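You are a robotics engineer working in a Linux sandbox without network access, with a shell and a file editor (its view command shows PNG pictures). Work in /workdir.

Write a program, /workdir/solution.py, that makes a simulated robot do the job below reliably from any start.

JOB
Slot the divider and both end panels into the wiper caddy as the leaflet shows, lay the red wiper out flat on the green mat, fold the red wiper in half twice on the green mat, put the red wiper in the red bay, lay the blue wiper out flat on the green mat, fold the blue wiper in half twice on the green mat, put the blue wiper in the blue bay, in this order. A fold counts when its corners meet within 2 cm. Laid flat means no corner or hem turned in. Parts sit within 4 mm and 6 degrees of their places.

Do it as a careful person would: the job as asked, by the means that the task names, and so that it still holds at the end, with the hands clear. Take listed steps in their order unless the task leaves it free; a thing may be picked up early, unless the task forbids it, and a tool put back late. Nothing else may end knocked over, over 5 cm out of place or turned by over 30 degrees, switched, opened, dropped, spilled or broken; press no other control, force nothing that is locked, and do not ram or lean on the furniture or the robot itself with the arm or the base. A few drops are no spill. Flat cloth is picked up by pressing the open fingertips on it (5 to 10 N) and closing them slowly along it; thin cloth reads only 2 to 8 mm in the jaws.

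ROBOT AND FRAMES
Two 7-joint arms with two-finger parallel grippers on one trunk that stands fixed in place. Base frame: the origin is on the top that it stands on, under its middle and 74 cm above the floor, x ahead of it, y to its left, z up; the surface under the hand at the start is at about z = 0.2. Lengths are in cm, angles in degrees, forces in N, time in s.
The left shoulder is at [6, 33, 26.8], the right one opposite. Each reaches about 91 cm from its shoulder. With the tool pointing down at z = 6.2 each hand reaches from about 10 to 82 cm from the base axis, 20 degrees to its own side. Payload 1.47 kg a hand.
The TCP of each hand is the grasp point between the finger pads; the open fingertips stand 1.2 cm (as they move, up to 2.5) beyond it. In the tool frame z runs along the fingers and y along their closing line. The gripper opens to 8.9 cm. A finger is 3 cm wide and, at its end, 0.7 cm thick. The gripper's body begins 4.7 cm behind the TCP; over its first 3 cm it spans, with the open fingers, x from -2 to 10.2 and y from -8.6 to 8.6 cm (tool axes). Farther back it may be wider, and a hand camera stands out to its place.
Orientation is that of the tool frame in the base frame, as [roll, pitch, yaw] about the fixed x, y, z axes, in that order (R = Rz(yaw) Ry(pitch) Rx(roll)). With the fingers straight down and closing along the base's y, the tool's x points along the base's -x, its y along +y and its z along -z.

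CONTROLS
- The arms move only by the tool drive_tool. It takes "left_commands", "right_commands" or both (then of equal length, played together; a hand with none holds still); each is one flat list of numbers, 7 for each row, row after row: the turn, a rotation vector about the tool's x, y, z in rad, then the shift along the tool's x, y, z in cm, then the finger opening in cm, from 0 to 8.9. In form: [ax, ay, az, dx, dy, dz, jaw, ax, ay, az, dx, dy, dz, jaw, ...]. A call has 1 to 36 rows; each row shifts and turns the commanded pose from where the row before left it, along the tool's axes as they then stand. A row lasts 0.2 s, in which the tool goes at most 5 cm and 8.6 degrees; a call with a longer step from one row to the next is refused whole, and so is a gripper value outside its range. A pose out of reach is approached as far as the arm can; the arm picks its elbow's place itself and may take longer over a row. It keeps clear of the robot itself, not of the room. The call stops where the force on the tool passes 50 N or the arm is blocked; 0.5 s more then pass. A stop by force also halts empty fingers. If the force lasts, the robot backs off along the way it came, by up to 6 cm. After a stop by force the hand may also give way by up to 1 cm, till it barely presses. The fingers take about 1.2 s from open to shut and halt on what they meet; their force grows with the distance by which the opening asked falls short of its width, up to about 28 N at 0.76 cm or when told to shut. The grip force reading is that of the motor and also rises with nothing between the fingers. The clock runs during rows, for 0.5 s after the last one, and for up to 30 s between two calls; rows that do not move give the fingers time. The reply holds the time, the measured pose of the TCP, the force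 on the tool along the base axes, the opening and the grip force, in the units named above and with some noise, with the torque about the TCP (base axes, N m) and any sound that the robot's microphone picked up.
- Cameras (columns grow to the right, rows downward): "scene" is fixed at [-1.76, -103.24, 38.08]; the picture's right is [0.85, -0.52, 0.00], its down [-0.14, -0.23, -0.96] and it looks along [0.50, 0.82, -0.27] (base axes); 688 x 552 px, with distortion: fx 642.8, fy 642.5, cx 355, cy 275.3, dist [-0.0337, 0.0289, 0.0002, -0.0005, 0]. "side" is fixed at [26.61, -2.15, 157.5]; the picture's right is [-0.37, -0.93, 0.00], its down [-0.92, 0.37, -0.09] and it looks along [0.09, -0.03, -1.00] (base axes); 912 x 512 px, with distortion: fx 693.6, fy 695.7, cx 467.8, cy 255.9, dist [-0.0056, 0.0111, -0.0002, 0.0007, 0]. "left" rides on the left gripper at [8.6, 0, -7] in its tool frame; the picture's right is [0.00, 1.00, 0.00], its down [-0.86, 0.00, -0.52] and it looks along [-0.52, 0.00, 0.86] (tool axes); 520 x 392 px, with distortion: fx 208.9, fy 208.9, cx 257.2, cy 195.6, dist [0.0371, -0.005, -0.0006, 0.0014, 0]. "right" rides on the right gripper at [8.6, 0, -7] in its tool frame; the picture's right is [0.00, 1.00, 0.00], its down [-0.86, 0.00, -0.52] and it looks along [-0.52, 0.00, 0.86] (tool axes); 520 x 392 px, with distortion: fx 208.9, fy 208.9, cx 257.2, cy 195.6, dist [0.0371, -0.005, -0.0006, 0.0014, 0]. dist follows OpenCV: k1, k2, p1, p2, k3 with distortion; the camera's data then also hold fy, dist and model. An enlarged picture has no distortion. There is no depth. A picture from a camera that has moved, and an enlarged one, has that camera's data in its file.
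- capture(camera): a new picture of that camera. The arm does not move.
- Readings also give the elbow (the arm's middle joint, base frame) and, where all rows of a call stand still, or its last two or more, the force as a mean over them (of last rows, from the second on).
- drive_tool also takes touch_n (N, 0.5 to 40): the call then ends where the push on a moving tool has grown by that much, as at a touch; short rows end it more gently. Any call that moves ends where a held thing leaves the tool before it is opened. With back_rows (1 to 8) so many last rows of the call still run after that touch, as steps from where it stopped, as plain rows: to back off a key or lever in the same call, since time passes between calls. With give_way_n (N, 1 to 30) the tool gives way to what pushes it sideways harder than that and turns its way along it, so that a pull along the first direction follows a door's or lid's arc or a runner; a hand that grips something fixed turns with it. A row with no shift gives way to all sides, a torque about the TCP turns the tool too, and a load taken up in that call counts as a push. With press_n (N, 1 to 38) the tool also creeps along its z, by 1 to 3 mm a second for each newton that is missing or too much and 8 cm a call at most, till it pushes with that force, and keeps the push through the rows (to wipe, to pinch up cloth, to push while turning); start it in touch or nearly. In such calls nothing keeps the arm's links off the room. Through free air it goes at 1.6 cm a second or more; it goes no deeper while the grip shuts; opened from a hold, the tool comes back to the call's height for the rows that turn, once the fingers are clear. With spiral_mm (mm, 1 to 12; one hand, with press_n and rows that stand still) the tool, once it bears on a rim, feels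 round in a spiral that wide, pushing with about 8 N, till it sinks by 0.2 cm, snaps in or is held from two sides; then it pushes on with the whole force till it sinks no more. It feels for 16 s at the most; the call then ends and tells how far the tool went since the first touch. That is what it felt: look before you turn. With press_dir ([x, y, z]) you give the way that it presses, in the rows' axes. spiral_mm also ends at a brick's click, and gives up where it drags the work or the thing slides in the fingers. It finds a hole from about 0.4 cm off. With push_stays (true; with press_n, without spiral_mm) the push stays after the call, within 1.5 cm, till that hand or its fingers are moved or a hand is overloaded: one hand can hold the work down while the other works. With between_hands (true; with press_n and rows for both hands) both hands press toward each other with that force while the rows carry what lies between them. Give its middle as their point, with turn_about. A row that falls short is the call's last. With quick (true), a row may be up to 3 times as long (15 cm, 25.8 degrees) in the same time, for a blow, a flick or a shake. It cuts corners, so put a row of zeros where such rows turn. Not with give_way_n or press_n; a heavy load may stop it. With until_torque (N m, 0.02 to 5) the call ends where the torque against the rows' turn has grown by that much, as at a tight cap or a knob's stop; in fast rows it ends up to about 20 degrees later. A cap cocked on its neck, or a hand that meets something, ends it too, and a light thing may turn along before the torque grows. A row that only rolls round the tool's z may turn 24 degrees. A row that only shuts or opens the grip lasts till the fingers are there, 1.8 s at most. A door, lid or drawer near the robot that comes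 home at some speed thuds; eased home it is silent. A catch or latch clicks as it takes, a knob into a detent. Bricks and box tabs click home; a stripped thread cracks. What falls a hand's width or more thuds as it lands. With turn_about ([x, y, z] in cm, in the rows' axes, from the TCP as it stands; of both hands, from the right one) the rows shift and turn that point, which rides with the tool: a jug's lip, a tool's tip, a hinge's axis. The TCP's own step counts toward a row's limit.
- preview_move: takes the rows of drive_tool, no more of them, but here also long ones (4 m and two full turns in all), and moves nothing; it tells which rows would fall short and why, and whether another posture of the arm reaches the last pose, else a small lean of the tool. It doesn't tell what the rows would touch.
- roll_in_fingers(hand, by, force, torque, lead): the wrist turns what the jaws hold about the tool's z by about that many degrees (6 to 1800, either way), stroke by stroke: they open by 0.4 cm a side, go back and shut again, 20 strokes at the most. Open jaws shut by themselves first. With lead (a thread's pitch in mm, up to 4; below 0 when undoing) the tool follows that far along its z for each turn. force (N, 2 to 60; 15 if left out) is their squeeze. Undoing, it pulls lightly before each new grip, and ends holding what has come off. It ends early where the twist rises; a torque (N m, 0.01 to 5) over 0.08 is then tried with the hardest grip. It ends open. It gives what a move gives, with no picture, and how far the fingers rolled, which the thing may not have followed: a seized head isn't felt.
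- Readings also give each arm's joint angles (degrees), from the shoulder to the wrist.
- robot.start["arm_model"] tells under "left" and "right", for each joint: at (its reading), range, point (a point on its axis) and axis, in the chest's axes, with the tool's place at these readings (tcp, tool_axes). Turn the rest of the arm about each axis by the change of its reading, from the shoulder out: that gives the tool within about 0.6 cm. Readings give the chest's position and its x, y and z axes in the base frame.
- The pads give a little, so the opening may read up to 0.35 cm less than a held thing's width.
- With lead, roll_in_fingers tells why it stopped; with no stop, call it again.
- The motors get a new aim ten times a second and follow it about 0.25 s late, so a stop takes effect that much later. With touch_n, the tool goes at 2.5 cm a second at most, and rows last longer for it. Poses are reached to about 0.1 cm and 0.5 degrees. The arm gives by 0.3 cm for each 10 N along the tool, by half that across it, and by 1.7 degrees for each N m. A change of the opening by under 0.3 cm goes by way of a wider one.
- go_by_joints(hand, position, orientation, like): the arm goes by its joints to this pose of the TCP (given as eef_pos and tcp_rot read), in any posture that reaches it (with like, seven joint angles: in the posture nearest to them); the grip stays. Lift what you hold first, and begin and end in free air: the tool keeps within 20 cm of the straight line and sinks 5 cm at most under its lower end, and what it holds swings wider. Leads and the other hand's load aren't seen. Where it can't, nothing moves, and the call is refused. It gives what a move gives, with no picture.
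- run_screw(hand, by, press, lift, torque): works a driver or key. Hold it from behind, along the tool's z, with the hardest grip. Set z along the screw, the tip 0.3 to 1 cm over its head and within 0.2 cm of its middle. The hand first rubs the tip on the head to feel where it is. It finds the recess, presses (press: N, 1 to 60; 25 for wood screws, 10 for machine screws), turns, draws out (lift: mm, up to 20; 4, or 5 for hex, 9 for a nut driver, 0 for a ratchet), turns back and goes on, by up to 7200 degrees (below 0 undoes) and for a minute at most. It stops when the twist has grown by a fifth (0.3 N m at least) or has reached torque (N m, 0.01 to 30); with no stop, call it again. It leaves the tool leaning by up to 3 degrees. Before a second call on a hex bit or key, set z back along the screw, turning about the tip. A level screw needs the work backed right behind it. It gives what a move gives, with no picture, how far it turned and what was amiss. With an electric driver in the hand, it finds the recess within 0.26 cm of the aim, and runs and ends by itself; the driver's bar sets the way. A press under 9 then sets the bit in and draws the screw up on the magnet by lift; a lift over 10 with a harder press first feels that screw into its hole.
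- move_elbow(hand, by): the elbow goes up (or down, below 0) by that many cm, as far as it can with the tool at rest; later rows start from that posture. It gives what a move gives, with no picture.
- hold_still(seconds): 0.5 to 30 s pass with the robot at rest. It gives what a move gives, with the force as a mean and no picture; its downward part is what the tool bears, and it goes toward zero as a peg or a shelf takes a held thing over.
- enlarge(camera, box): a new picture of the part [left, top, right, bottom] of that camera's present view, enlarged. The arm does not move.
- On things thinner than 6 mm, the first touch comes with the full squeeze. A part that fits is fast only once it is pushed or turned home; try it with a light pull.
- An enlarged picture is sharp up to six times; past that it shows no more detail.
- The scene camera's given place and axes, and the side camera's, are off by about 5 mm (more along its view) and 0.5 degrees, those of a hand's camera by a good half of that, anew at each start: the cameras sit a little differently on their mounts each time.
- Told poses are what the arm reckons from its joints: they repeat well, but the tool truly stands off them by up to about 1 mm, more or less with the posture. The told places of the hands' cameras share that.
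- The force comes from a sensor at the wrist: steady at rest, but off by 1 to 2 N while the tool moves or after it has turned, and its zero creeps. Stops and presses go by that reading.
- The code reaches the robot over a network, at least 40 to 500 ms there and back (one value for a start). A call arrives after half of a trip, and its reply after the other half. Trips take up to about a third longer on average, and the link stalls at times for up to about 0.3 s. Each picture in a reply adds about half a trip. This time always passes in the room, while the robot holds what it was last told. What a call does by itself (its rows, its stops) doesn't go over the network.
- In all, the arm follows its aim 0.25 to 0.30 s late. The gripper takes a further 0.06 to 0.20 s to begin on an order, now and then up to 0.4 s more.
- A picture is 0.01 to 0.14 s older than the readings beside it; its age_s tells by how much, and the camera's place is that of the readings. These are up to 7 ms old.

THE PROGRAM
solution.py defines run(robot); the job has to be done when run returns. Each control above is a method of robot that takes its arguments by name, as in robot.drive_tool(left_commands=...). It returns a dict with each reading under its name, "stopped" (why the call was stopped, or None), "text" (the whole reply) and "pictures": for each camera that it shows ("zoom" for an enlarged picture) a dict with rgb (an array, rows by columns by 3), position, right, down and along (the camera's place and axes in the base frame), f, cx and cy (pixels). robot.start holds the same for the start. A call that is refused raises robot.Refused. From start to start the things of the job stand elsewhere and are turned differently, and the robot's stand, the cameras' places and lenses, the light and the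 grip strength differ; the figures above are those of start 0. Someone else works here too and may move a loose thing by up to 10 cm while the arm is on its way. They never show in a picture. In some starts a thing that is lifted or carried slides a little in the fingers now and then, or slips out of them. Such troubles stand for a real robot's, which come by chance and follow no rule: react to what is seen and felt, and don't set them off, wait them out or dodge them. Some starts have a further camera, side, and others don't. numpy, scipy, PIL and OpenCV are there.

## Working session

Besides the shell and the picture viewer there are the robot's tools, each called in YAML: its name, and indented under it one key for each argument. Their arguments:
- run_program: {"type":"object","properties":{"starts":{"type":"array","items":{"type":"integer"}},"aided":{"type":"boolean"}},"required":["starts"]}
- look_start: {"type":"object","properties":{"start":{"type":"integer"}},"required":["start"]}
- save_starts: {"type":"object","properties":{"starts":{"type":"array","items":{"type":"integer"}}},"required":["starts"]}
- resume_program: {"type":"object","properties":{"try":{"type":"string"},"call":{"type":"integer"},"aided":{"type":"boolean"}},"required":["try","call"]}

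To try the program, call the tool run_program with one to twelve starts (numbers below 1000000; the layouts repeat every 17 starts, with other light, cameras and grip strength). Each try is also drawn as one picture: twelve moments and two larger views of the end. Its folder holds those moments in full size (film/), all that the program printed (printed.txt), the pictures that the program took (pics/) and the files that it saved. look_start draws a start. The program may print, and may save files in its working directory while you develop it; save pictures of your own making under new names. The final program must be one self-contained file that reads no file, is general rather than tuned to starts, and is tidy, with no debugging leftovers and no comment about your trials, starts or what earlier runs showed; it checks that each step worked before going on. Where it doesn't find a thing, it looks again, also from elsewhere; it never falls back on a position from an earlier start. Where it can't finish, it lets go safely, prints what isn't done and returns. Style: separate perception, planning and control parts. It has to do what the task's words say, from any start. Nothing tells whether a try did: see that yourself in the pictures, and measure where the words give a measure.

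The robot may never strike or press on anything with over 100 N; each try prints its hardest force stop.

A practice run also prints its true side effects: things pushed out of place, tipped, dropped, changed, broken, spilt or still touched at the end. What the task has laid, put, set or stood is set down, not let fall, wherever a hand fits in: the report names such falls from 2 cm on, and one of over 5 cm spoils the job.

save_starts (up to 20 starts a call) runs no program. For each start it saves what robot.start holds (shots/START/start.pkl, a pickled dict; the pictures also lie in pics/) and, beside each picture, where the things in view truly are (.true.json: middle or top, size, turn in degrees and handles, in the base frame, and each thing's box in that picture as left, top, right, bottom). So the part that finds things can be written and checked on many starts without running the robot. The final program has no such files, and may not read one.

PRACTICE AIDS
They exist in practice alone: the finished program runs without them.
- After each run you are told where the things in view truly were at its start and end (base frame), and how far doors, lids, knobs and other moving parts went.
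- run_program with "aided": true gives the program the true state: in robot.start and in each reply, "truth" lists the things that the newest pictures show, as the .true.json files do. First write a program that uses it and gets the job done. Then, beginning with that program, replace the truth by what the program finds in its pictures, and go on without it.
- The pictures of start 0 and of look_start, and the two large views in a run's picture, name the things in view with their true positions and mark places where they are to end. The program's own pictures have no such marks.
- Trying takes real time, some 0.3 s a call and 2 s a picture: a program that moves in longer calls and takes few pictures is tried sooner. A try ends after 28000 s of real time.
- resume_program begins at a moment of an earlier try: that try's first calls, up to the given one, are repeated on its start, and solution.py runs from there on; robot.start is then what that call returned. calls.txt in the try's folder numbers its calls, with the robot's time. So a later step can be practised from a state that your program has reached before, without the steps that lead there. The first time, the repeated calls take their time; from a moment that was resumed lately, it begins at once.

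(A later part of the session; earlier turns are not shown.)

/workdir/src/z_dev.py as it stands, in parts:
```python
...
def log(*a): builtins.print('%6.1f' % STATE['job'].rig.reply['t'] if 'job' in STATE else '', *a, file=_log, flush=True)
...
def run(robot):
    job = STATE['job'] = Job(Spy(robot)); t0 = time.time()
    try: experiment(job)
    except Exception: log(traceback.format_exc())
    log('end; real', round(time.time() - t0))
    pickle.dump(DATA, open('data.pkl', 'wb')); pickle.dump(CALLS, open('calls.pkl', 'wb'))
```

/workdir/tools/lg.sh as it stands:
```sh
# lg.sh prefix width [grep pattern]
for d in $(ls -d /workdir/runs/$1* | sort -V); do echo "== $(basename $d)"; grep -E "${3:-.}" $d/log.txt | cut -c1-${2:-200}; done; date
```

```bash
cd /workdir; cat > tools/cl.sh <<'E'
# cl.sh run...: cloth part of the log, compact
for r in "$@"; do echo "== $r"; sed -n '/VARIANT/,$p' /workdir/runs/$r/log.txt | grep -vE "^\s+(File|~|\^|try|return|self|raise|r =|for |if |STATE|job|_hang|rig|grips)|unworkable|Traceback|^$|<run_path>|NONE$|> (spread|flatten|let_go)" | sed -E 's/empty_handed level/EH/; s/ whole True//; s/ sides .*//; s/see_wiper/see/; s/ yaws.*//; s/ w \[.*//' | awk '/^ +TRUE/{printf "  %s", $0; next}{printf "\n%s", substr($0,1,'${W:-210}')}' | sed -E 's/ +TRUE/ T/; s/, /,/g'; echo; done
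E
sh tools/cl.sh 028_start2 028_start3 028_start4
```

```text
== 028_start2

 164.3 VARIANT red 2.5 V3 (-13.0,23.0)
 172.9   see #18 l cover 0.222 dent 3.9 size [10.2,14.4] short 11.6 open False flat False mat False T [[26.5,47.4,0.1],[28.6,57.8,0.1],[28.3,65.0,0.1],[19.0,51.0,1.1]] open 0.22 top 6.9
 172.9 > draw_out red
 186.7   EH False press 7.0 rows 1 :: l ok 0.15 w 4.4 lop [(-1.17,3.4,2.87)];
 204.3   see #20 l cover 0.423 dent 8.0 size [3.7,33.7] short 12.6 open False flat False mat True T [[36.3,1.0,0.4],[37.4,23.4,0.5],[38.1,36.7,2.3],[28.2,25.5,0.3]] open 0.44 top 3.1
 204.3   plan_spread [38.1,37.5] [28.1,25.5] off 0.8 0.1 ang 79 96 hem True turn -39 lean 0.0 land 13.8 end -15.2
 210.2   TROUBLE in spread a pose was out of reach
 210.2       ! stopped in row 2 (right hand): the force on the tool passed its limit at 62 N (the readings are from after the stop) (hand on the other arm); the commanded pose is now the measured one
 222.9   see #24 r cover 0.418 dent 8.1 size [3.2,34.0] short 13.0 open False flat False mat True T [[36.3,1.0,0.4],[37.4,23.4,0.5],[38.1,36.7,2.3],[28.2,25.5,0.3]] open 0.44 top 3.1
 222.9 > draw_out red
 239.2   EH True press 7.0 rows 1 :: l ok 0.33 w 4.4 lop [(-1.18,4.2,2.93),(0.11,4.0,2.93)];
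 260.9   see #27 l cover 0.316 dent 2.7 size [7.3,26.0] short 13.0 open False flat False mat True T [[29.4,26.6,2.2],[34.6,22.5,4.1],[43.7,2.6,1.3],[38.3,12.9,0.6]] open 0.31 top 4.3
 260.9   plan_spread [44.0,2.1] [34.7,23.4] off 0.6 0.9 ang 72 112 hem True turn 24 lean 8 land -17.5 end 10.0
 281.6   EH True press 7.0 rows 9 :: l ok 0.93 w 4.2 lop [(-1.15,5.2,3.07),(-0.1,2.9,3.03)]; r ok 0.21 w 4.2 lop [(-0.56,6.7,2.68),(-0.42,6.7,2.68)];
 288.9   tauten 1.3 gap 24.2
 313.2   see #30 l cover 0.366 dent 2.0 size [11.7,23.5] short 12.0 open False flat False mat True T [[50.0,33.1,3.0],[49.8,29.6,1.9],[47.6,3.6,0.3],[32.1,17.7,0.5]] open 0.38 top 3.8
 313.2   plan_spread [44.4,30.8] [32.3,17.5] off 5.6 0.2 ang 116 94 hem True turn -43 lean 0.0 land 13.8 end -15.2
 332.9   EH False press 9.5 rows 9 :: l ok 0.57 w 4.2 lop [(0.5,10.7,2.9)]; r ok 0.27 w 4.2 lop [(0.24,8.9,2.77)];
 339.3   tauten 0.2 gap 16.3
 360.0   see #33 r cover 0.401 dent 2.3 size [18.2,17.6] short 10.4 open False flat False mat False T [[17.4,29.8,0.7],[20.3,26.7,0.4],[38.1,13.3,0.7],[15.3,6.2,0.1]] open 0.4 top 4.6
 360.0   plan_spread [15.5,6.1] [38.3,13.1] off 0.2 0.3 ang 90 90 hem True turn -75 lean 8 land -17.5 end 10.0
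 379.4       ! stopped in row 3 (left hand): the held thing left the tool; the commanded pose is now the measured one
 380.8   EH True press 7.0 rows 1 :: l MISS 0.03 w 4.4 lop [(-0.48,8.2,2.75),(-0.88,5.8,2.76),(0.45,8.4,2.79)]; r ok 0.27 w 4.4 lop [(0.7,6.9,2.59),(-0.18,7.8,2.56),(-0.21,7.7,2.56)];
 391.7   EH True press 7.0 rows 1 :: l ok 0.21 w 3.8 lop [(-0.59,8.3,2.82)];
 399.2   tauten 0.0 gap 17.6
 417.3   see #35 l cover 0.780 dent 2.9 size [21.3,25.3] short 3.9 open False flat False mat True T [[26.3,1.6,0.3],[26.7,27.5,0.4],[48.2,27.7,0.9],[47.6,2.9,0.3]] open 0.78 top 2.9
 417.3   plan_spread [26.9,27.4] [26.4,1.6] off 0.2 0.1 ang 105 77 hem True turn -0 lean 0.0 land 13.8 end -15.2
 438.4   EH True press 9.5 rows 9 :: l ok 0.24 w 4.2 lop [(-0.08,11.7,2.77)]; r ok 0.33 w 4.2 lop [(0.3,12.1,2.71)];
 445.2   tauten 0.4 gap 22.7
 463.4   see #37 l cover 0.819 dent 1.2 size [22.7,26.8] short 3.3 open False flat False mat False T [[18.9,3.0,0.7],[16.4,29.8,0.6],[40.6,29.9,0.8],[39.8,4.0,0.7]] open 0.83 top 2.4
 463.4   plan_spread [40.0,3.6] [40.8,30.0] off 0.5 0.2 ang 87 97 hem True turn -2 lean 8 land -17.5 end 10.0
 479.3   EH True press 7.0 rows 1 :: l ok 0.27 w 4.2 lop [(0.19,7.3,2.8)]; r ok 0.27 w 4.2 lop [(0.2,9.1,2.72)];
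 486.1   tauten 0.9 gap 24.2
 503.7   see #39 l cover 0.807 dent 1.2 size [22.2,28.5] short 3.2 open False flat False mat True T [[26.0,2.5,0.7],[26.3,29.5,1.0],[48.7,29.6,0.4],[47.7,2.6,0.4]] open 0.78 top 3.0
 503.7       preview: left hand would fall short: row 16,17 (row 16: the arm would meet the robot's body; short by 1.9 cm and 2.0 degrees; an
 503.7       preview: left hand would fall short: row 16 (row 16: the arm would meet the robot's body; short by 1.9 cm and 2.0 degrees; anothe
 503.7       preview: left hand would fall short: row 16,17 (row 16: the arm would meet the robot's body; short by 0.9 cm and 2.0 degrees; no
 503.7       preview: left hand would fall short: row 16,17 (row 16: the arm would meet the robot's body; short by 2.5 cm and 4.0 degrees; an
 503.7       preview: left hand would fall short: row 17 (row 17: the arm would meet the robot's body; short by 3.5 cm and 6.0 degrees; anothe
 503.7       preview: left hand would fall short: row 17 (row 17: the arm would meet the robot's body; short by 3.5 cm and 6.0 degrees; anothe
 503.7       preview: left hand would fall short: row 16 (row 16: the arm would meet the robot's body; short by 1.5 cm and 0.0 degrees; anothe
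 503.7       preview: left hand would fall short: row 16 (row 16: the arm would meet the robot's body; short by 1.5 cm and 0.0 degrees; anothe
 503.7   plan_spread [26.0,1.9] [47.7,1.2] off 0.6 1.4 ang 72 69 hem True turn -92 lean 8 land -17.5 end 10.0
 527.8   EH True press 7.0 rows 1 :: l ok 0.36 w 4.2 lop [(0.84,15.7,2.9),(-1.22,11.5,2.9),(1.3,12.8,2.91),(-0.44,12.9,2.9)]; r MISS 0.00 w 4.2 lop [(2.08,2.7,3.03),(-0.66,2.6,2.89),(4.41,3.0,
 532.6   TROUBLE in spread a pose was out of reach
 536.2       ! stopped in row 3 (right hand): the force on the tool passed its limit at 64 N (the readings are from after the stop) (hand on the other arm); the commanded pose is now the measured one
 552.8   see #43 r cover 0.841 dent 1.5 size [23.5,25.8] short 4.1 open False flat False mat True T [[26.0,2.2,0.4],[26.6,29.4,1.0],[48.7,27.9,0.3],[48.7,6.4,0.5]] open 0.82 top 2.8
 552.8   plan_spread [51.4,27.8] [26.2,29.5] off 2.7 0.4 ang 88 81 hem True turn -94 lean 0.0 land 13.8 end -15.2
 572.0   EH True press 7.0 rows 9 :: l ok 0.21 w 4.2 lop [(-0.17,6.3,2.92)]; r ok 0.24 w 4.2 lop [(-0.07,5.7,2.75)];
 580.2   tauten 0.1 gap 21.9
 598.4   see #45 l cover 0.781 dent 1.5 size [25.3,24.2] short 2.8 open False flat False mat False T [[42.0,4.3,0.7],[16.3,5.0,0.1],[15.2,27.5,0.1],[41.5,25.2,0.3]] open 0.78 top 2.7
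 598.4   plan_spread [42.2,4.4] [41.3,27.8] off 0.2 2.6 ang 81 105 hem True turn 1 lean 8 land -17.5 end 10.0
 625.9   EH False press 7.0 rows 9 :: l ok 0.27 w 4.2 lop [(-0.15,7.4,2.84)]; r ok 0.24 w 4.2 lop [(0.32,9.8,2.73)];
 632.7   tauten 0.6 gap 21.1
 650.9   see #47 l cover 0.730 dent 0.9 size [22.3,25.0] short 3.3 open False flat False mat True T [[47.8,3.9,0.8],[26.0,5.5,0.8],[26.6,27.6,0.3],[49.5,26.9,0.3]] open 0.72 top 3.3
 650.9   plan_spread [26.9,30.1] [26.2,5.2] off 2.5 0.4 ang 81 90 hem True turn -2 lean 0.0 land 13.8 end -15.2
 669.9   EH False press 9.5 rows 9 :: l ok 0.21 w 4.2 lop [(-0.51,11.9,2.83)]; r ok 0.24 w 4.2 lop [(0.12,12.1,2.72)];
 676.5   tauten 0.1 gap 21.9
 687.3   TROUBLE in flatten the red wiper does not come to lie flat
 695.6   see #49 l cover 0.789 dent 1.2 size [25.1,24.9] short 2.5 open False flat False mat False T [[40.1,1.9,0.5],[17.2,4.7,0.1],[15.3,27.4,0.1],[40.6,25.4,0.3]] open 0.79 top 2.8
 695.6 end; real 2334
== 028_start3

 137.9 VARIANT red 0.0 V4 (-13.0,23.0)
 146.3   see #16 r cover 0.225 dent 3.3 size [11.0,13.7] short 12.0 open False flat False mat False T [[31.3,23.4,0.1],[29.3,35.7,0.1],[24.4,39.7,0.5],[21.5,26.3,0.1]] open 0.22 top 7.2
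 146.3 > draw_out red
 171.3   EH True press 7.0 rows 9 :: l ok 0.20 w 4.4 lop [(-0.62,2.9,2.61),(0.78,4.0,2.57),(-0.47,5.8,2.57)];
 194.9   see #18 r cover 0.399 dent 6.9 size [6.0,30.8] short 11.6 open False flat False mat True T [[35.9,-17.2,0.3],[40.8,3.5,0.3],[38.8,16.3,0.3],[31.2,5.4,0.3]] open 0.4 top 3.2
 194.9   plan_spread [38.5,16.3] [29.9,6.1] off 0.3 1.5 ang 92 101 hem True turn -38 lean 0.0 land 14.7 end -14.3
 198.8   TROUBLE in spread a pose was out of reach
 198.8       ! stopped in row 2 (right hand): the force on the tool passed its limit at 50 N (the readings are from after the stop); the commanded pose is now the measured one
 216.8   see #22 r cover 0.397 dent 6.9 size [5.9,30.7] short 11.7 open False flat False mat True T [[35.9,-17.2,0.3],[40.8,3.5,0.3],[38.8,16.3,0.3],[31.2,5.4,0.3]] open 0.4 top 3.2
 216.8   plan_spread [38.8,16.3] [33.9,-17.6] off 0.0 2.1 ang 92 94 hem False turn -7 lean 8 land -16.6 end 8.0
 237.3   EH False press 9.5 rows 9 :: l ok 0.27 w 4.4 lop [(-0.65,2.3,2.39)]; r ok 0.31 w 4.4 lop [(-1.12,6.7,2.71)];
 244.1   tauten 0.8 gap 29.8
 259.8   see #24 r cover 0.449 dent 12.1 size [6.6,30.8] short 11.3 open False flat False mat True T [[49.0,-17.8,3.1],[30.1,-3.9,0.7],[44.9,12.9,0.3],[31.9,-1.9,0.5]] open 0.45 top 4.0
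 259.8   plan_spread [43.5,14.2] [29.8,-3.8] off 1.9 0.3 ang 131 95 hem True turn -37 lean 0.0 land 14.7 end -14.3
 281.5   EH True press 7.0 rows 9 :: l ok 0.31 w 4.2 lop [(0.35,8.2,2.69),(0.69,5.8,2.71),(-0.35,6.7,2.7),(-0.58,6.5,2.7)]; r ok 0.62 w 4.2 lop [(0.86,7.5,2.8),(-0.64,6.8,2.75),(0.8,9.6,2.75)
 287.9   tauten 0.2 gap 19.3
 305.3   see #26 r cover 0.687 dent 4.4 size [21.6,23.8] short 7.1 open False flat False mat False T [[45.9,-11.0,0.3],[39.0,13.1,0.3],[22.7,14.3,1.4],[19.7,-8.1,0.1]] open 0.69 top 2.7
 305.3   plan_spread [46.0,-10.7] [38.7,13.2] off 0.4 0.3 ang 100 100 hem True turn 19 lean 8 land -16.6 end 13.4
 326.4   EH True press 9.5 rows 9 :: l ok 0.35 w 4.2 lop [(-0.15,10.6,2.64)]; r ok 0.27 w 4.2 lop [(0.21,11.6,2.72)];
 332.8   tauten 0.4 gap 21.5
 349.3   see #28 r cover 0.805 dent 2.2 size [22.6,26.2] short 3.2 open False flat False mat True T [[51.5,-13.6,0.3],[52.6,12.3,0.7],[29.3,13.0,1.6],[29.6,-12.4,0.3]] open 0.8 top 2.9
 349.3   plan_spread [28.8,14.0] [29.6,-12.2] off 1.1 0.2 ang 95 97 hem True turn 2 lean 0.0 land 14.7 end -14.3
 364.6   EH False press 7.0 rows 1 :: l ok 0.27 w 4.2 lop [(-0.38,10.6,2.68)]; r ok 0.27 w 4.2 lop [(0.36,7.9,2.78)];
 370.9   tauten 0.3 gap 23.4
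 388.7   see #30 r cover 0.895 dent 0.9 size [24.5,27.5] short 1.7 open True flat False mat False T [[46.1,-14.0,0.3],[45.6,12.7,0.4],[20.5,12.6,0.8],[21.8,-13.6,0.3]] open 0.89 top 2.7
 388.7 > slide_sheet red 5.362283688069332
 411.6   see #32 r cover 0.957 dent 2.3 size [27.6,26.8] short 0.8 open False flat False mat True T [[50.7,-13.6,0.3],[49.8,12.9,0.4],[22.5,13.0,1.0],[23.1,-14.0,0.3]] open 0.96 top 1.7
 411.6   plan_spread [50.7,-13.3] [50.0,13.2] off 0.3 0.3 ang 92 89 hem True turn 2 lean 8 land -16.6 end 13.4
 433.3   EH False press 9.5 rows 1 :: l ok 0.27 w 4.2 lop [(-0.09,12.5,2.64)]; r ok 0.23 w 4.2 lop [(0.35,9.5,2.73)];
 440.0   tauten 0.3 gap 24.1
 456.5   see #34 r cover 0.846 dent 1.5 size [23.5,28.1] short 2.5 open True flat False mat True T [[51.7,-14.3,0.3],[52.5,12.7,0.6],[27.8,12.5,1.1],[28.9,-14.4,0.3]] open 0.85 top 2.8
 456.5 > slide_sheet red -6.5
 477.7   see #37 r cover 0.996 dent 0.5 size [27.8,27.2] short 0.3 open True flat True mat True T [[50.7,-14.6,0.4],[51.0,12.7,0.4],[23.5,12.8,1.2],[23.2,-14.0,0.3]] open 1.0 top 1.2
 477.7 > fold_once red
 486.7       ! stopped in row 2 (right hand): the force on the tool passed its limit at 50 N (the readings are from after the stop); the commanded pose is now the measured one
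 487.9   TROUBLE in empty_handed stopped in row 2 (right hand): the force on the tool passed its limit at 50 N (the readings are from after the stop); the commanded pose is now the measured one
 487.9   TROUBLE in fold_once stopped in row 2 (right hand): the force on the tool passed its limit at 50 N (the readings are from after the stop); the commanded pose is now the measured one
 487.9 end; real 1659
== 028_start4

 166.6 VARIANT red 1.5 V1 (-7.0,23.0)
 172.2   see #17 l cover 0.159 dent 5.0 size [4.0,18.1] short 13.0 open False flat False mat False T [[29.9,32.9,0.1],[28.5,42.2,0.1],[25.5,51.0,0.1],[27.3,38.0,2.9]] open 0.16 top 7.0
 172.2 > draw_out red
 186.1   EH True press 7.0 rows 9 :: l ok 0.35 w 4.4 lop [(-1.26,6.5,2.77),(-0.83,6.7,2.71),(0.41,6.9,2.68)];
 204.0   see #19 l cover 0.419 dent 5.8 size [6.7,29.0] short 11.7 open False flat False mat True T [[29.5,-14.3,2.5],[28.7,-0.9,0.4],[31.5,17.8,0.4],[32.7,9.4,3.0]] open 0.42 top 3.9
 204.0   plan_spread [40.4,5.8] [31.3,17.6] off 8.5 0.2 ang 109 88 hem True turn 35 lean 8 land -16.6 end 11.9
 219.6   EH True press 7.0 rows 1 :: l ok 0.32 w 4.2 lop [(0.08,5.2,2.82),(0.12,5.7,2.69),(-0.02,7.0,2.72),(0.56,10.1,2.7)]; r ok 0.77 w 4.2 lop [(1.46,5.7,2.95),(-0.87,5.8,2.93),(3.0,3.9,2.9
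 221.1       ! left hand out of reach,approached as far as the arm can: row 1 (row 1: the arm would meet the other arm; short by 1.3 cm and 2.0 degrees)
 222.0   TROUBLE in spread a pose was out of reach
 222.0       ! stopped in row 4 (left hand): the arm was blocked (hand on the other arm); the commanded pose is now the measured one
 241.3   see #21 l cover 0.302 dent 2.9 size [13.5,15.0] short 12.3 open False flat False mat True T [[30.4,-13.0,1.3],[28.7,-0.9,0.4],[28.8,6.9,1.6],[31.8,0.4,1.1]] open 0.3 top 5.4
 241.3 > draw_out red
 253.3   EH True press 9.5 rows 1 :: l ok 0.35 w 4.4 lop [(0.64,8.8,2.84),(-0.22,8.2,2.85)];
 276.6   see #24 l cover 0.295 dent 3.0 size [6.5,23.9] short 12.1 open False flat False mat True T [[33.1,-5.9,0.6],[33.0,8.4,0.3],[30.7,15.8,2.6],[31.5,-6.1,0.8]] open 0.3 top 4.2
 276.6   plan_spread [29.5,15.7] [31.1,-6.5] off 1.2 0.5 ang 134 87 hem True turn 4 lean 0.0 land 14.7 end -14.3
 295.3   EH True press 9.5 rows 9 :: l ok 0.45 w 4.2 lop [(-0.28,8.6,2.86)]; r ok 0.38 w 4.2 lop [(-0.13,10.5,2.76)];
 302.1   tauten 1.2 gap 21.1
 324.5   see #27 l cover 0.296 dent 1.6 size [7.4,24.2] short 11.4 open False flat False mat False T [[16.9,-10.8,0.7],[25.4,1.6,1.1],[16.3,14.4,1.8],[16.3,-10.9,0.3]] open 0.3 top 3.5
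 324.5   plan_spread [25.0,-10.2] [16.0,14.8] off 8.1 0.5 ang 100 90 hem False turn 14 lean 8 land -16.6 end 8.0
 344.4   EH False press 7.0 rows 9 :: l ok 0.64 w 4.4 lop [(0.99,5.4,2.85)]; r ok 0.29 w 4.4 lop [(-1.28,5.5,2.87)];
 351.3   tauten 0.4 gap 21.6
 367.2   see #29 l cover 0.548 dent 1.7 size [14.1,25.7] short 7.4 open False flat False mat True T [[27.9,-12.8,0.8],[29.4,11.3,0.3],[39.6,13.4,1.6],[34.9,-7.1,0.4]] open 0.55 top 2.7
 367.2   plan_spread [28.0,-12.8] [42.2,-13.1] off 0.1 9.4 ang 94 92 hem True turn -91 lean 8 land -16.6 end 11.9
 367.2       ! stopped in row 13 (left hand): the force on the tool passed its limit at 68 N (the readings are from after the stop) (hand on the other arm); the commanded pose is now the measured one
 370.8   TROUBLE in spread stopped in row 13 (left hand): the force on the tool passed its limit at 68 N (the readings are from after the stop) (hand on the other arm); the commanded pose is now the measured on
 386.7   see #33 r cover 0.548 dent 1.7 size [14.0,25.7] short 7.5 open False flat False mat True T [[27.9,-12.8,0.8],[29.4,11.3,0.3],[39.6,13.4,1.6],[34.9,-7.1,0.4]] open 0.55 top 2.7
 386.7   plan_spread [28.0,-12.7] [42.2,14.2] off 0.1 2.7 ang 92 115 hem False turn -24 lean 8 land -16.6 end 8.0
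 400.6   EH False press 7.0 rows 1 :: l ok 0.38 w 4.4 lop [(0.62,6.0,2.87)]; r ok 0.29 w 4.4 lop [(-0.04,9.9,2.7)];
 408.8   tauten 2.6 gap 29.3
 426.0   see #35 l cover 0.338 dent 8.4 size [3.1,32.9] short 12.6 open False flat False mat True T [[39.0,-15.5,0.3],[31.6,4.8,0.3],[40.9,17.3,2.6],[41.0,4.2,0.3]] open 0.34 top 3.6
 426.0   plan_spread [30.4,3.5] [39.0,-15.7] off 1.8 0.2 ang 137 104 hem True turn 22 lean 0.0 land 14.7 end -14.3
 442.4   EH True press 9.5 rows 1 :: l ok 0.29 w 4.2 lop [(-0.27,14.2,2.72)]; r ok 0.29 w 4.2 lop [(0.24,10.8,2.75)];
 449.2   tauten 1.2 gap 19.8
 465.2   see #37 r cover 0.795 dent 1.1 size [22.2,25.8] short 4.1 open False flat False mat False T [[13.2,-11.2,0.4],[16.4,13.8,0.3],[37.3,16.0,0.3],[37.3,-8.5,0.3]] open 0.79 top 2.6
 465.2   plan_spread [37.3,-9.1] [37.4,15.8] off 0.6 0.2 ang 101 101 hem True turn -1 lean 8 land -16.6 end 11.9
 487.2   EH False press 9.5 rows 9 :: l ok 0.26 w 4.2 lop [(-0.79,10.6,2.73)]; r ok 0.26 w 4.2 lop [(0.14,10.3,2.76)];
 493.9   tauten 0.6 gap 23.5
 511.2   see #39 l cover 0.815 dent 1.3 size [22.9,27.0] short 3.5 open False flat False mat True T [[24.3,-14.3,0.6],[23.2,12.3,0.3],[46.6,14.2,0.3],[46.6,-11.7,0.3]] open 0.81 top 2.9
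 511.2   plan_spread [23.0,11.9] [24.3,-14.4] off 0.5 0.1 ang 100 96 hem True turn 3 lean 0.0 land 14.7 end -14.3
 528.2   EH True press 7.0 rows 1 :: l ok 0.26 w 4.2 lop [(0.06,8.1,2.67),(-0.25,7.0,2.75),(-0.28,6.9,2.75)]; r ok 0.29 w 4.2 lop [(0.66,9.3,2.74),(-1.09,5.6,2.78),(0.37,8.0,2.74)];
 534.5   tauten 0.4 gap 23.6
 551.9   see #41 l cover 0.843 dent 0.6 size [23.2,27.6] short 2.8 open False flat False mat False T [[15.9,-12.3,0.3],[16.2,15.0,0.3],[39.2,15.0,0.3],[39.1,-11.2,0.3]] open 0.82 top 2.9
 551.9   plan_spread [39.4,-11.5] [39.2,15.0] off 0.4 0.0 ang 94 97 hem True turn -0 lean 8 land -16.6 end 11.9
 571.1   EH True press 7.0 rows 9 :: l ok 0.26 w 4.2 lop [(-0.26,9.7,2.74)]; r ok 0.26 w 4.2 lop [(-0.28,8.6,2.73)];
 577.5   tauten 0.5 gap 24.4
 594.3   see #43 l cover 0.852 dent 1.2 size [23.5,27.4] short 2.5 open True flat False mat True T [[23.8,-13.8,0.4],[22.7,13.5,0.3],[46.4,14.3,0.3],[46.9,-11.9,0.3]] open 0.85 top 2.9
 594.3 > slide_sheet red -6.5
 605.8   TROUBLE in flatten the red wiper does not come to lie flat
 612.7   see #45 l cover 0.970 dent 0.7 size [26.2,27.2] short 1.5 open True flat False mat True T [[16.7,-12.8,0.3],[17.8,14.7,0.3],[42.9,15.4,0.3],[43.7,-11.7,0.3]] open 0.96 top 1.7
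 612.7 > fold_once red
 624.0       ! stopped in row 9 (left hand): the held thing left the tool; the commanded pose is now the measured one
 651.8   TROUBLE in fold_once stopped in row 9 (left hand): the held thing left the tool; the commanded pose is now the measured one
 651.8 end; real 2301
```

```bash
cd /workdir; sh tools/lg.sh 028 170 "DESCENT|descent|TROUBLE in (insert|look|survey|clear)|is_seated.*False|end; real" | grep -v "descent -\?0\.[0-2]"
```

```text
== 028_start0
   0.0 DESCENT {}
 344.8 end; real 1279
== 028_start1
   0.0 DESCENT {'give_way_n': 2.0}
  79.2   is_seated #9 False score 0.12 off [-0.22, -0.07] 0.0 caddy [41.56, -5.95] 0.0 TRUE ([41.5, -6.0, 3.0], -90.0) ([33.5, 17.5, 2.7], -90.0, 0)
 509.8 end; real 1641
== 028_start2
   0.0 DESCENT {}
 148.5   TROUBLE in insert stopped in row 1 (right hand): the held thing left the tool; the commanded pose is now the measured one
 695.6 end; real 2334
== 028_start3
   0.0 DESCENT {'give_way_n': 2.0}
 487.9 end; real 1659
== 028_start4
   0.0 DESCENT {}
 651.8 end; real 2301
== 028_start5
   0.0 DESCENT {'give_way_n': 2.0}
 113.2   TROUBLE in insert stopped in row 1 (right hand): the held thing left the tool; the commanded pose is now the measured one
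 693.3 end; real 2388
== 028_start6
   0.0 DESCENT {}
 684.2 end; real 2567
== 028_start7
   0.0 DESCENT {'give_way_n': 2.0}
  78.4    descent 0.65 [[-0.6, 0.8, 1.5], [-20.0, 1.0, 2.0]]
  80.4    descent 0.59 [[-0.6, 0.6, 0.1], [-8.0, 1.0, 2.0]]
  82.4    descent 0.6 [[-0.8, 0.8, 0.9], [-17.0, -1.0, -2.0]]
  84.3    descent 0.59 [[-1.0, 0.5, 0.6], [-12.0, -2.0, -2.0]]
  86.2    descent 0.57 [[-0.8, 0.5, 0.8], [-12.0, 0.0, -2.0]]
 624.2 end; real 2134
== 028_start9
   0.0 DESCENT {}
  46.9   TROUBLE in look_over_mat the edges of the green mat do not fit together
 778.5 end; real 2582
== 028_start12
   0.0 DESCENT {'give_way_n': 2.0}
 606.9 end; real 2133
== 028_start14
   0.0 DESCENT {}
 131.8   TROUBLE in insert stopped in row 29 (right hand): the force on the tool passed its limit at 50 N (the readings are from after the stop); the commanded pose is no
 158.6   is_seated #13 False score 0.15 off [-0.48, 0.79] 4.0 caddy [41.74, -45.93] -0.3 TRUE ([41.5, -46.0, 3.0], -90.0) ([20.3, -42.5, 3.6], -87.0, 135)
 200.5   TROUBLE in insert no standing end panel was found
 206.2   is_seated #22 False score 0.14 off [-0.5, 0.74] 3.8 caddy [41.8, -45.95] -0.2 TRUE ([41.5, -46.0, 3.0], -90.0) ([20.3, -42.5, 3.6], -87.0, 135)
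 247.9   TROUBLE in insert no standing end panel was found
 253.8   is_seated #31 False score 0.14 off [-0.5, 0.72] 3.7 caddy [41.8, -46.0] -0.2 TRUE ([41.5, -46.0, 3.0], -90.0) ([20.3, -42.5, 3.6], -87.0, 135)
 295.6   TROUBLE in insert no standing end panel was found
 301.6   is_seated #40 False score 0.16 off [-0.52, 0.7] 3.6 caddy [41.82, -46.03] -0.2 TRUE ([41.5, -46.0, 3.0], -90.0) ([20.3, -42.5, 3.6], -87.0, 135)
 343.8   TROUBLE in insert no standing end panel was found
 349.9   is_seated #49 False score 0.15 off [-0.53, 0.72] 3.7 caddy [41.82, -46.06] -0.2 TRUE ([41.5, -46.0, 3.0], -90.0) ([20.3, -42.5, 3.6], -87.0, 135)
 391.8   TROUBLE in insert no standing end panel was found
 397.9   is_seated #58 False score 0.14 off [-0.5, 0.79] 3.7 caddy [41.82, -46.09] -0.2 TRUE ([41.5, -46.0, 3.0], -90.0) ([20.3, -42.5, 3.6], -87.0, 135)
 397.9 end; real 753
== 028_start16
   0.0 DESCENT {'give_way_n': 2.0}
 631.4 end; real 2079
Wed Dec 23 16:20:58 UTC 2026
```

```bash
cd /workdir; W=150 sh tools/cl.sh 028_start5 028_start6 028_start7 | grep -v "preview:" | sed -E 's/ lop \[[^]]*\]?//g; s/ open (False|True) flat/ \1/; s/ T \[\[.*\]\]//'
```

```text
== 028_start5

 179.7 VARIANT red 2.5 V2 (-7.0,23.0)
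 189.5   see #20 l cover 0.185 dent 4.6 size [6.9,16.2] short 13.0 False False mat False open 0.2 top 7.2
 189.5 > draw_out red
 202.7   EH False press 9.5 rows 1 :: l ok 0.40 w 4.4;
 220.4   see #22 l cover 0.395 dent 5.2 size [8.6,25.5] short 10.3 False False mat True open 0.4 top 4.0
 220.4   plan_spread [42.0,17.2] [26.6,5.4] off 0.3 3.6 ang 87 131 hem True turn -52 lean 0.0 land 14.3 end -14.7
 225.5   TROUBLE in spread a pose was out of reach
 235.1   see #24 l cover 0.394 dent 5.3 size [8.4,25.7] short 10.4 False False mat True open 0.4 top 4.0
 235.1   plan_spread [40.4,-9.5] [42.0,17.3] off 3.6 0.4 ang 94 87 hem True turn -7 lean 8 land -17.0 end 10.5
 255.8   EH False press 7.0 rows 9 :: l ok 0.23 w 4.2; r ok 0.44 w 4.4;
 264.0   tauten 1.9 gap 28.8
 285.6   see #27 l cover 0.478 dent 1.1 size [23.9,14.9] short 12.6 False False mat True open 0.48 top 4.2
 285.6   plan_spread [31.8,0.7] [50.3,-16.3] off 0.1 1.3 ang 94 85 hem True turn 46 lean 0.0 land 14.3 end -14.7
 313.6   EH True press 7.0 rows 9 :: l ok 0.23 w 4.2; r ok 0.40 w 4.
 320.6   tauten -0.1 gap 20.5
 339.2   see #29 l cover 0.559 dent 3.7 size [19.6,18.7] short 9.9 False False mat False open 0.57 top 4.8
 339.2   plan_spread [43.4,7.5] [20.8,13.7] off 0.1 1.3 ang 88 103 hem True turn 73 lean 8 land -17.0 end 10.5
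 355.9   EH True press 7.0 rows 1 :: l ok 0.23 w 4.2; r ok 0.23 w 4.2;
 363.9   tauten 0.0 gap 19.0
 380.9   see #31 l cover 0.835 dent 2.1 size [22.7,25.9] short 3.4 False False mat True open 0.82 top 3.3
 380.9   plan_spread [27.0,15.3] [27.2,-9.6] off 2.0 0.0 ang 127 98 hem True turn 2 lean 0.0 land 14.3 end -14.7
 401.8   EH False press 9.5 rows 9 :: l ok 0.64 w 4.2; r ok 0.23 w 4.2;
 408.6   tauten 0.5 gap 21.6
 430.8   see #33 r cover 0.805 dent 1.6 size [22.7,26.0] short 3.4 False False mat False open 0.82 top 2.1
 430.8   plan_spread [43.1,-11.8] [41.8,14.1] off 0.3 0.1 ang 84 104 hem True turn 4 lean 8 land -17.0 end 10.5
 449.4   EH True press 9.5 rows 1 :: l ok 0.64 w 4.2; r ok 0.29 w 4.2;
 456.9   tauten 0.6 gap 24.0
 473.9   see #35 r cover 0.784 dent 1.3 size [22.1,26.6] short 3.1 False False mat True open 0.79 top 3.1
 473.9   plan_spread [29.2,15.0] [27.0,-10.5] off 1.2 0.0 ang 124 93 hem True turn -4 lean 0.0 land 14.3 end -14.7
 492.6   EH False press 7.0 rows 1 :: l ok 0.36 w 4.2; r ok 0.29 w 4.2;
 500.2   tauten 0.2 gap 22.0
 519.1   see #37 r cover 0.816 dent 1.0 size [22.2,26.8] short 3.5 False False mat False open 0.81 top 2.7
 519.1   plan_spread [43.0,-11.2] [41.6,15.9] off 0.2 0.2 ang 95 96 hem True turn 3 lean 8 land -17.0 end 10.5
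 538.1   EH False press 9.5 rows 1 :: l ok 0.23 w 4.2; r ok 0.23 w 4.2;
 545.0   tauten 0.5 gap 24.4
 562.0   see #39 l cover 0.792 dent 1.1 size [22.0,27.1] short 3.2 False False mat True open 0.78 top 3.0
 562.0   plan_spread [27.9,13.4] [27.0,-12.4] off 1.3 0.5 ang 118 96 hem True turn -1 lean 0.0 land 14.3 end -14.7
 582.7   EH True press 7.0 rows 1 :: l ok 0.33 w 4.2; r ok 0.29 w 4.2
 589.5   tauten 0.3 gap 22.6
 607.0   see #41 r cover 0.843 dent 2.1 size [24.6,26.1] short 2.8 False False mat False open 0.83 top 2.9
 607.0   plan_spread [43.1,-10.6] [41.6,16.5] off 0.1 0.1 ang 95 100 hem True turn 3 lean 8 land -17.0 end 10.5
 626.1   EH False press 7.0 rows 1 :: l ok 0.33 w 4.2; r ok 0.29 w 4.2;
 632.8   tauten 0.4 gap 24.5
 650.5   see #43 l cover 0.800 dent 1.2 size [22.1,27.1] short 2.9 False False mat True open 0.79 top 2.9
 650.5   plan_spread [27.2,13.3] [26.6,-12.7] off 1.4 0.5 ang 118 94 hem True turn -1 lean 0.0 land 14.3 end -14.7
 669.0   EH True press 7.0 rows 1 :: l ok 0.33 w 4.2; r ok 0.23 w 4.2;
 675.8   tauten 0.3 gap 22.8
 685.8   TROUBLE in flatten the red wiper does not come to lie flat
 693.3   see #45 r cover 0.803 dent 1.0 size [22.1,27.4] short 2.9 False False mat False open 0.81 top 2.2
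 693.3 end; real 2388
== 028_start6

 165.1 VARIANT red 0.0 V3 (-7.0,23.0)
 172.4   see #18 l cover 0.204 dent 3.1 size [7.8,16.0] short 12.6 False False mat False open 0.21 top 6.9
 172.4 > draw_out red
 187.9   EH False press 7.0 rows 9 :: l ok 0.24 w 4.4;
 207.8   see #20 l cover 0.440 dent 8.9 size [5.2,30.7] short 11.5 False False mat True open 0.45 top 3.5
 207.8   plan_spread [36.6,40.0] [25.1,30.1] off 0.2 2.9 ang 87 117 hem True turn -48 lean 0.0 land 13.9 end -11.1
 225.5   EH False press 7.0 rows 1 :: l ok 0.24 w 4.2; r ok 0.21 w 4.2;
 227.3       ! left hand out of reach,approached as far as the arm can: row 5 (row 5: the arm would meet the other arm; short by 1.4 cm and 3.0 degre
 229.5   TROUBLE in spread stopped in row 5 (right hand): the force on the tool passed its limit at 51 N (the readings are from after the stop) (hand 
 256.6   see #22 r cover 0.263 dent 2.5 size [7.3,21.2] short 11.3 False False mat True open 0.27 top 4.4
 256.6 > draw_out red
 274.9   EH True press 9.5 rows 9 :: l ok 0.27 w 4.4;
 300.1   see #25 l cover 0.265 dent 2.4 size [9.3,22.3] short 10.1 False False mat True open 0.27 top 4.5
 300.1   plan_spread [29.1,38.1] [24.7,15.8] off 3.2 5.0 ang 135 97 hem True turn -12 lean 0.0 land 13.9 end -11.1
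 316.4   EH True press 7.0 rows 9 :: l ok 0.39 w 4.2; r ok 0.33 w 4.2
 323.5   tauten 0.4 gap 19.9
 344.7   see #27 r cover 0.338 dent 1.5 size [9.0,24.1] short 11.3 False False mat True open 0.35 top 4.8
 344.7 > draw_out red
 364.7   EH True press 7.0 rows 9 :: l ok 0.12 w 4.4;
 385.1   see #29 l cover 0.348 dent 10.5 size [1.2,33.6] short 13.7 False False mat True open 0.36 top 3.6
 385.1   plan_spread [35.3,40.9] [22.7,33.1] off 0.6 4.2 ang 96 91 hem True turn -58 lean 0.0 land 13.9 end -11.1
 399.0   EH False press 7.0 rows 1 :: l ok 0.33 w 4.2; r ok 0.27 w 4.2;
 400.0   TROUBLE in spread a pose was out of reach
 400.0       ! stopped in row 3 (left hand): the force on the tool passed its limit at 51 N (the readings are from after the stop) (hand on the other 
 417.9   see #31 r cover 0.182 dent 4.5 size [5.8,16.9] short 14.7 False False mat True open 0.19 top 4.6
 417.9 > draw_out red
 438.4   EH True press 9.5 rows 1 :: l ok 0.60 w 4.4;
 462.3   see #34 l cover 0.169 dent 3.3 size [15.8,5.3] short 14.2 False False mat True open 0.17 top 5.5
 462.3 > draw_out red
 472.9   EH False press 9.5 rows 1 :: l ok 0.33 w 4.4;
 492.7   see #36 l cover 0.436 dent 2.8 size [21.2,13.6] short 12.0 False False mat True open 0.43 top 3.5
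 492.7   plan_spread [29.0,11.1] [42.9,21.6] off 2.3 0.3 ang 130 93 hem True turn -53 lean 22 land -14.4 end 12.6
 512.4   EH True press 9.5 rows 9 :: l ok 0.24 w 4.2; r ok 0.27 w 4.2;
 519.5   tauten 1.4 gap 19.0
 534.9   see #38 r cover 0.514 dent 2.1 size [23.7,16.7] short 11.5 False False mat True open 0.51 top 3.7
 534.9   plan_spread [23.5,20.7] [42.1,6.8] off 7.6 4.0 ang 136 123 hem True turn 54 lean 0.0 land 13.9 end -11.1
 545.5       ! stopped in row 3 (left hand): the held thing left the tool; the commanded pose is now the measured one
 546.7   EH True press 7.0 rows 1 :: l MISS 0.00 w 4.2; r ok 0.27 w 4.2;
 558.2   EH True press 7.0 rows 1 :: l ok 0.15 w 3.6;
 566.1   tauten 2.0 gap 26.0
 584.0   see #40 l cover 0.567 dent 3.8 size [21.1,21.3] short 8.7 False False mat False open 0.55 top 4.2
 584.0   plan_spread [39.8,14.4] [28.7,37.3] off 0.4 0.3 ang 69 98 hem True turn 27 lean 22 land -14.4 end 12.6
 604.7   EH False press 9.5 rows 1 :: l ok 0.24 w 4.2; r ok 0.27 w 4.2;
 611.2   tauten 0.8 gap 23.0
 626.5   see #42 r cover 0.842 dent 1.0 size [25.1,26.0] short 1.9 True False mat True open 0.83 top 2.7
 626.5   plan_spread [45.4,34.6] [21.6,32.6] off 1.3 0.8 ang 116 90 hem True turn -85 lean 0.0 land 13.9 end -11.1
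 650.2   EH False press 7.0 rows 9 :: l ok 0.24 w 4.2; r ok 0.24 w 4.2;
 656.7   TROUBLE in spread a pose was out of reach
 677.7   TROUBLE in flatten the red wiper does not come to lie flat
 684.2   see #44 l cover 0.224 dent 1.3 size [6.0,27.4] short 11.0 False False mat True open 0.24 top 3.5
 684.2 end; real 2567
== 028_start7

 174.5 VARIANT red 1.5 V4 (-7.0,23.0)
 182.0   see #18 l cover 0.245 dent 4.1 size [10.1,15.4] short 11.8 False False mat False open 0.25 top 6.8
 182.0 > draw_out red
 196.1   EH True press 7.0 rows 9 :: l ok 0.28 w 4.4;
 214.2   see #20 l cover 0.319 dent 5.7 size [4.9,30.3] short 12.3 False False mat True open 0.33 top 3.8
 214.2   plan_spread [33.5,-1.9] [33.4,-35.7] off 0.6 3.2 ang 80 42 hem False turn -1 lean 8 land -16.5 end 8.0
 230.2   EH False press 7.0 rows 1 :: l ok 0.28 w 4.4; r ok 0.68 w 4.4;
 237.9   tauten 1.6 gap 30.6
 256.3   see #23 l cover 0.292 dent 4.3 size [4.8,30.3] short 12.1 False False mat True open 0.3 top 4.4
 256.3   plan_spread [40.4,-35.0] [47.7,-12.8] off 3.9 0.1 ang 101 94 hem True turn -17 lean 8 land -16.6 end 11.9
 278.4   EH True press 7.0 rows 1 :: l ok 0.20 w 4.2; r ok 0.28 w 4.2 
 285.6   tauten 0.7 gap 19.5
 302.0   see #25 l cover 0.456 dent 3.6 size [12.9,21.8] short 9.6 False False mat True open 0.45 top 3.9
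 302.0   plan_spread [33.8,2.9] [30.6,-15.4] off 4.8 2.9 ang 83 136 hem True turn -10 lean 0.0 land 14.7 end -14.3
 323.6   EH True press 9.5 rows 9 :: l ok 0.36 w 4.2; r ok 0.24 w 4.2;
 331.8   tauten 2.8 gap 20.6
 349.4   see #27 r cover 0.863 dent 1.8 size [23.9,25.8] short 4.3 False False mat False open 0.86 top 2.8
 349.4   plan_spread [39.6,-28.3] [38.4,-0.9] off 0.3 0.2 ang 86 95 hem True turn 2 lean 8 land -16.6 end 11.9
 373.1   EH True press 7.0 rows 9 :: l ok 0.24 w 4.2; r ok 0.28 w 4.2;
 379.8   tauten 0.4 gap 24.3
 398.0   see #29 r cover 0.862 dent 1.0 size [23.2,27.7] short 2.7 True False mat True open 0.84 top 3.0
 398.0 > slide_sheet red -6.5
 417.9   see #31 r cover 0.897 dent 2.4 size [26.3,25.8] short 2.8 False False mat False open 0.9 top 2.6
 417.9   plan_spread [41.9,-0.9] [14.5,-0.5] off 0.3 0.4 ang 102 87 hem True turn 90 lean 8 land -16.6 end 11.9
 433.6   EH True press 7.0 rows 1 :: l ok 0.28 w 4.2; r ok 0.28 w 4.2;
 442.3   tauten 0.5 gap 24.2
 459.2   see #33 l cover 0.864 dent 1.0 size [24.2,28.1] short 2.0 True False mat True open 0.86 top 2.9
 459.2 > slide_sheet red -5.963649702535194
 477.5   see #35 l cover 0.977 dent 1.2 size [27.2,27.0] short 0.5 True False mat True open 0.97 top 2.2
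 477.5 > slide_sheet red -3.0
 495.7   see #37 r cover 0.976 dent 1.4 size [27.4,26.9] short 0.5 True False mat False open 0.97 top 2.3
 495.7   plan_spread [13.9,-25.2] [41.3,-26.6] off 0.2 0.2 ang 97 93 hem True turn 87 lean 0.0 land 14.7 end -14.3
 514.4   EH False press 7.0 rows 9 :: l ok 0.28 w 4.2; r ok 0.28 w 4.2;
 522.3   tauten 0.2 gap 24.3
 539.5   see #39 l cover 0.864 dent 0.6 size [23.6,27.9] short 2.5 True False mat False open 0.86 top 2.9
 539.5 > slide_sheet red 6.5
 565.5   see #42 l cover 0.996 dent 0.6 size [27.4,27.2] short 0.3 True True mat True open 0.99 top 2.2
 565.5 > fold_once red
 581.0       ! right hand out of reach,approached as far as the arm can: row 2 (row 2: joint 4,7 at its end (1 is at the shoulder); short by 0.0 cm 
 582.1       ! right hand out of reach,approached as far as the arm can: row 1 (row 1: joint 4,7 at its end (1 is at the shoulder); short by 0.0 cm 
 586.1       ! stopped in row 1 (left hand): the force on the tool passed its limit at 50 N (the readings are from after the stop); the commanded pose
 586.8   EH True press 7.0 rows 1 :: l ok 0.16 w 4.2; r ok 0.20 w 
 592.2   tauten -0.1 gap 23.0
 599.8   landed_end #44 [16.1,-13.2] 0.2 open 0.62 top 10.8
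 616.9   see #46 r cover 0.515 dent 2.2 size [13.0,27.7] short 8.5 False False mat False open 0.51 top 3.1
 616.9    peek fold1 #47 open 0.51 top 3.1
 616.9 > fold_again red
 616.9       ! stopped in row 29 (left hand): the force on the tool passed its limit at 58 N (the readings are from after the stop) (hand on the other
 624.2   TROUBLE in fold_again stopped in row 29 (left hand): the force on the tool passed its limit at 58 N (the readings are from after the stop) (h
    staged(rig,hold,near,[((n[0] - d,n[1] - d,n[2]),(f[0] - d,f[1] - d,f[2]),r,F) for n,f,r,F in steps])
 624.2 end; real 2134
```

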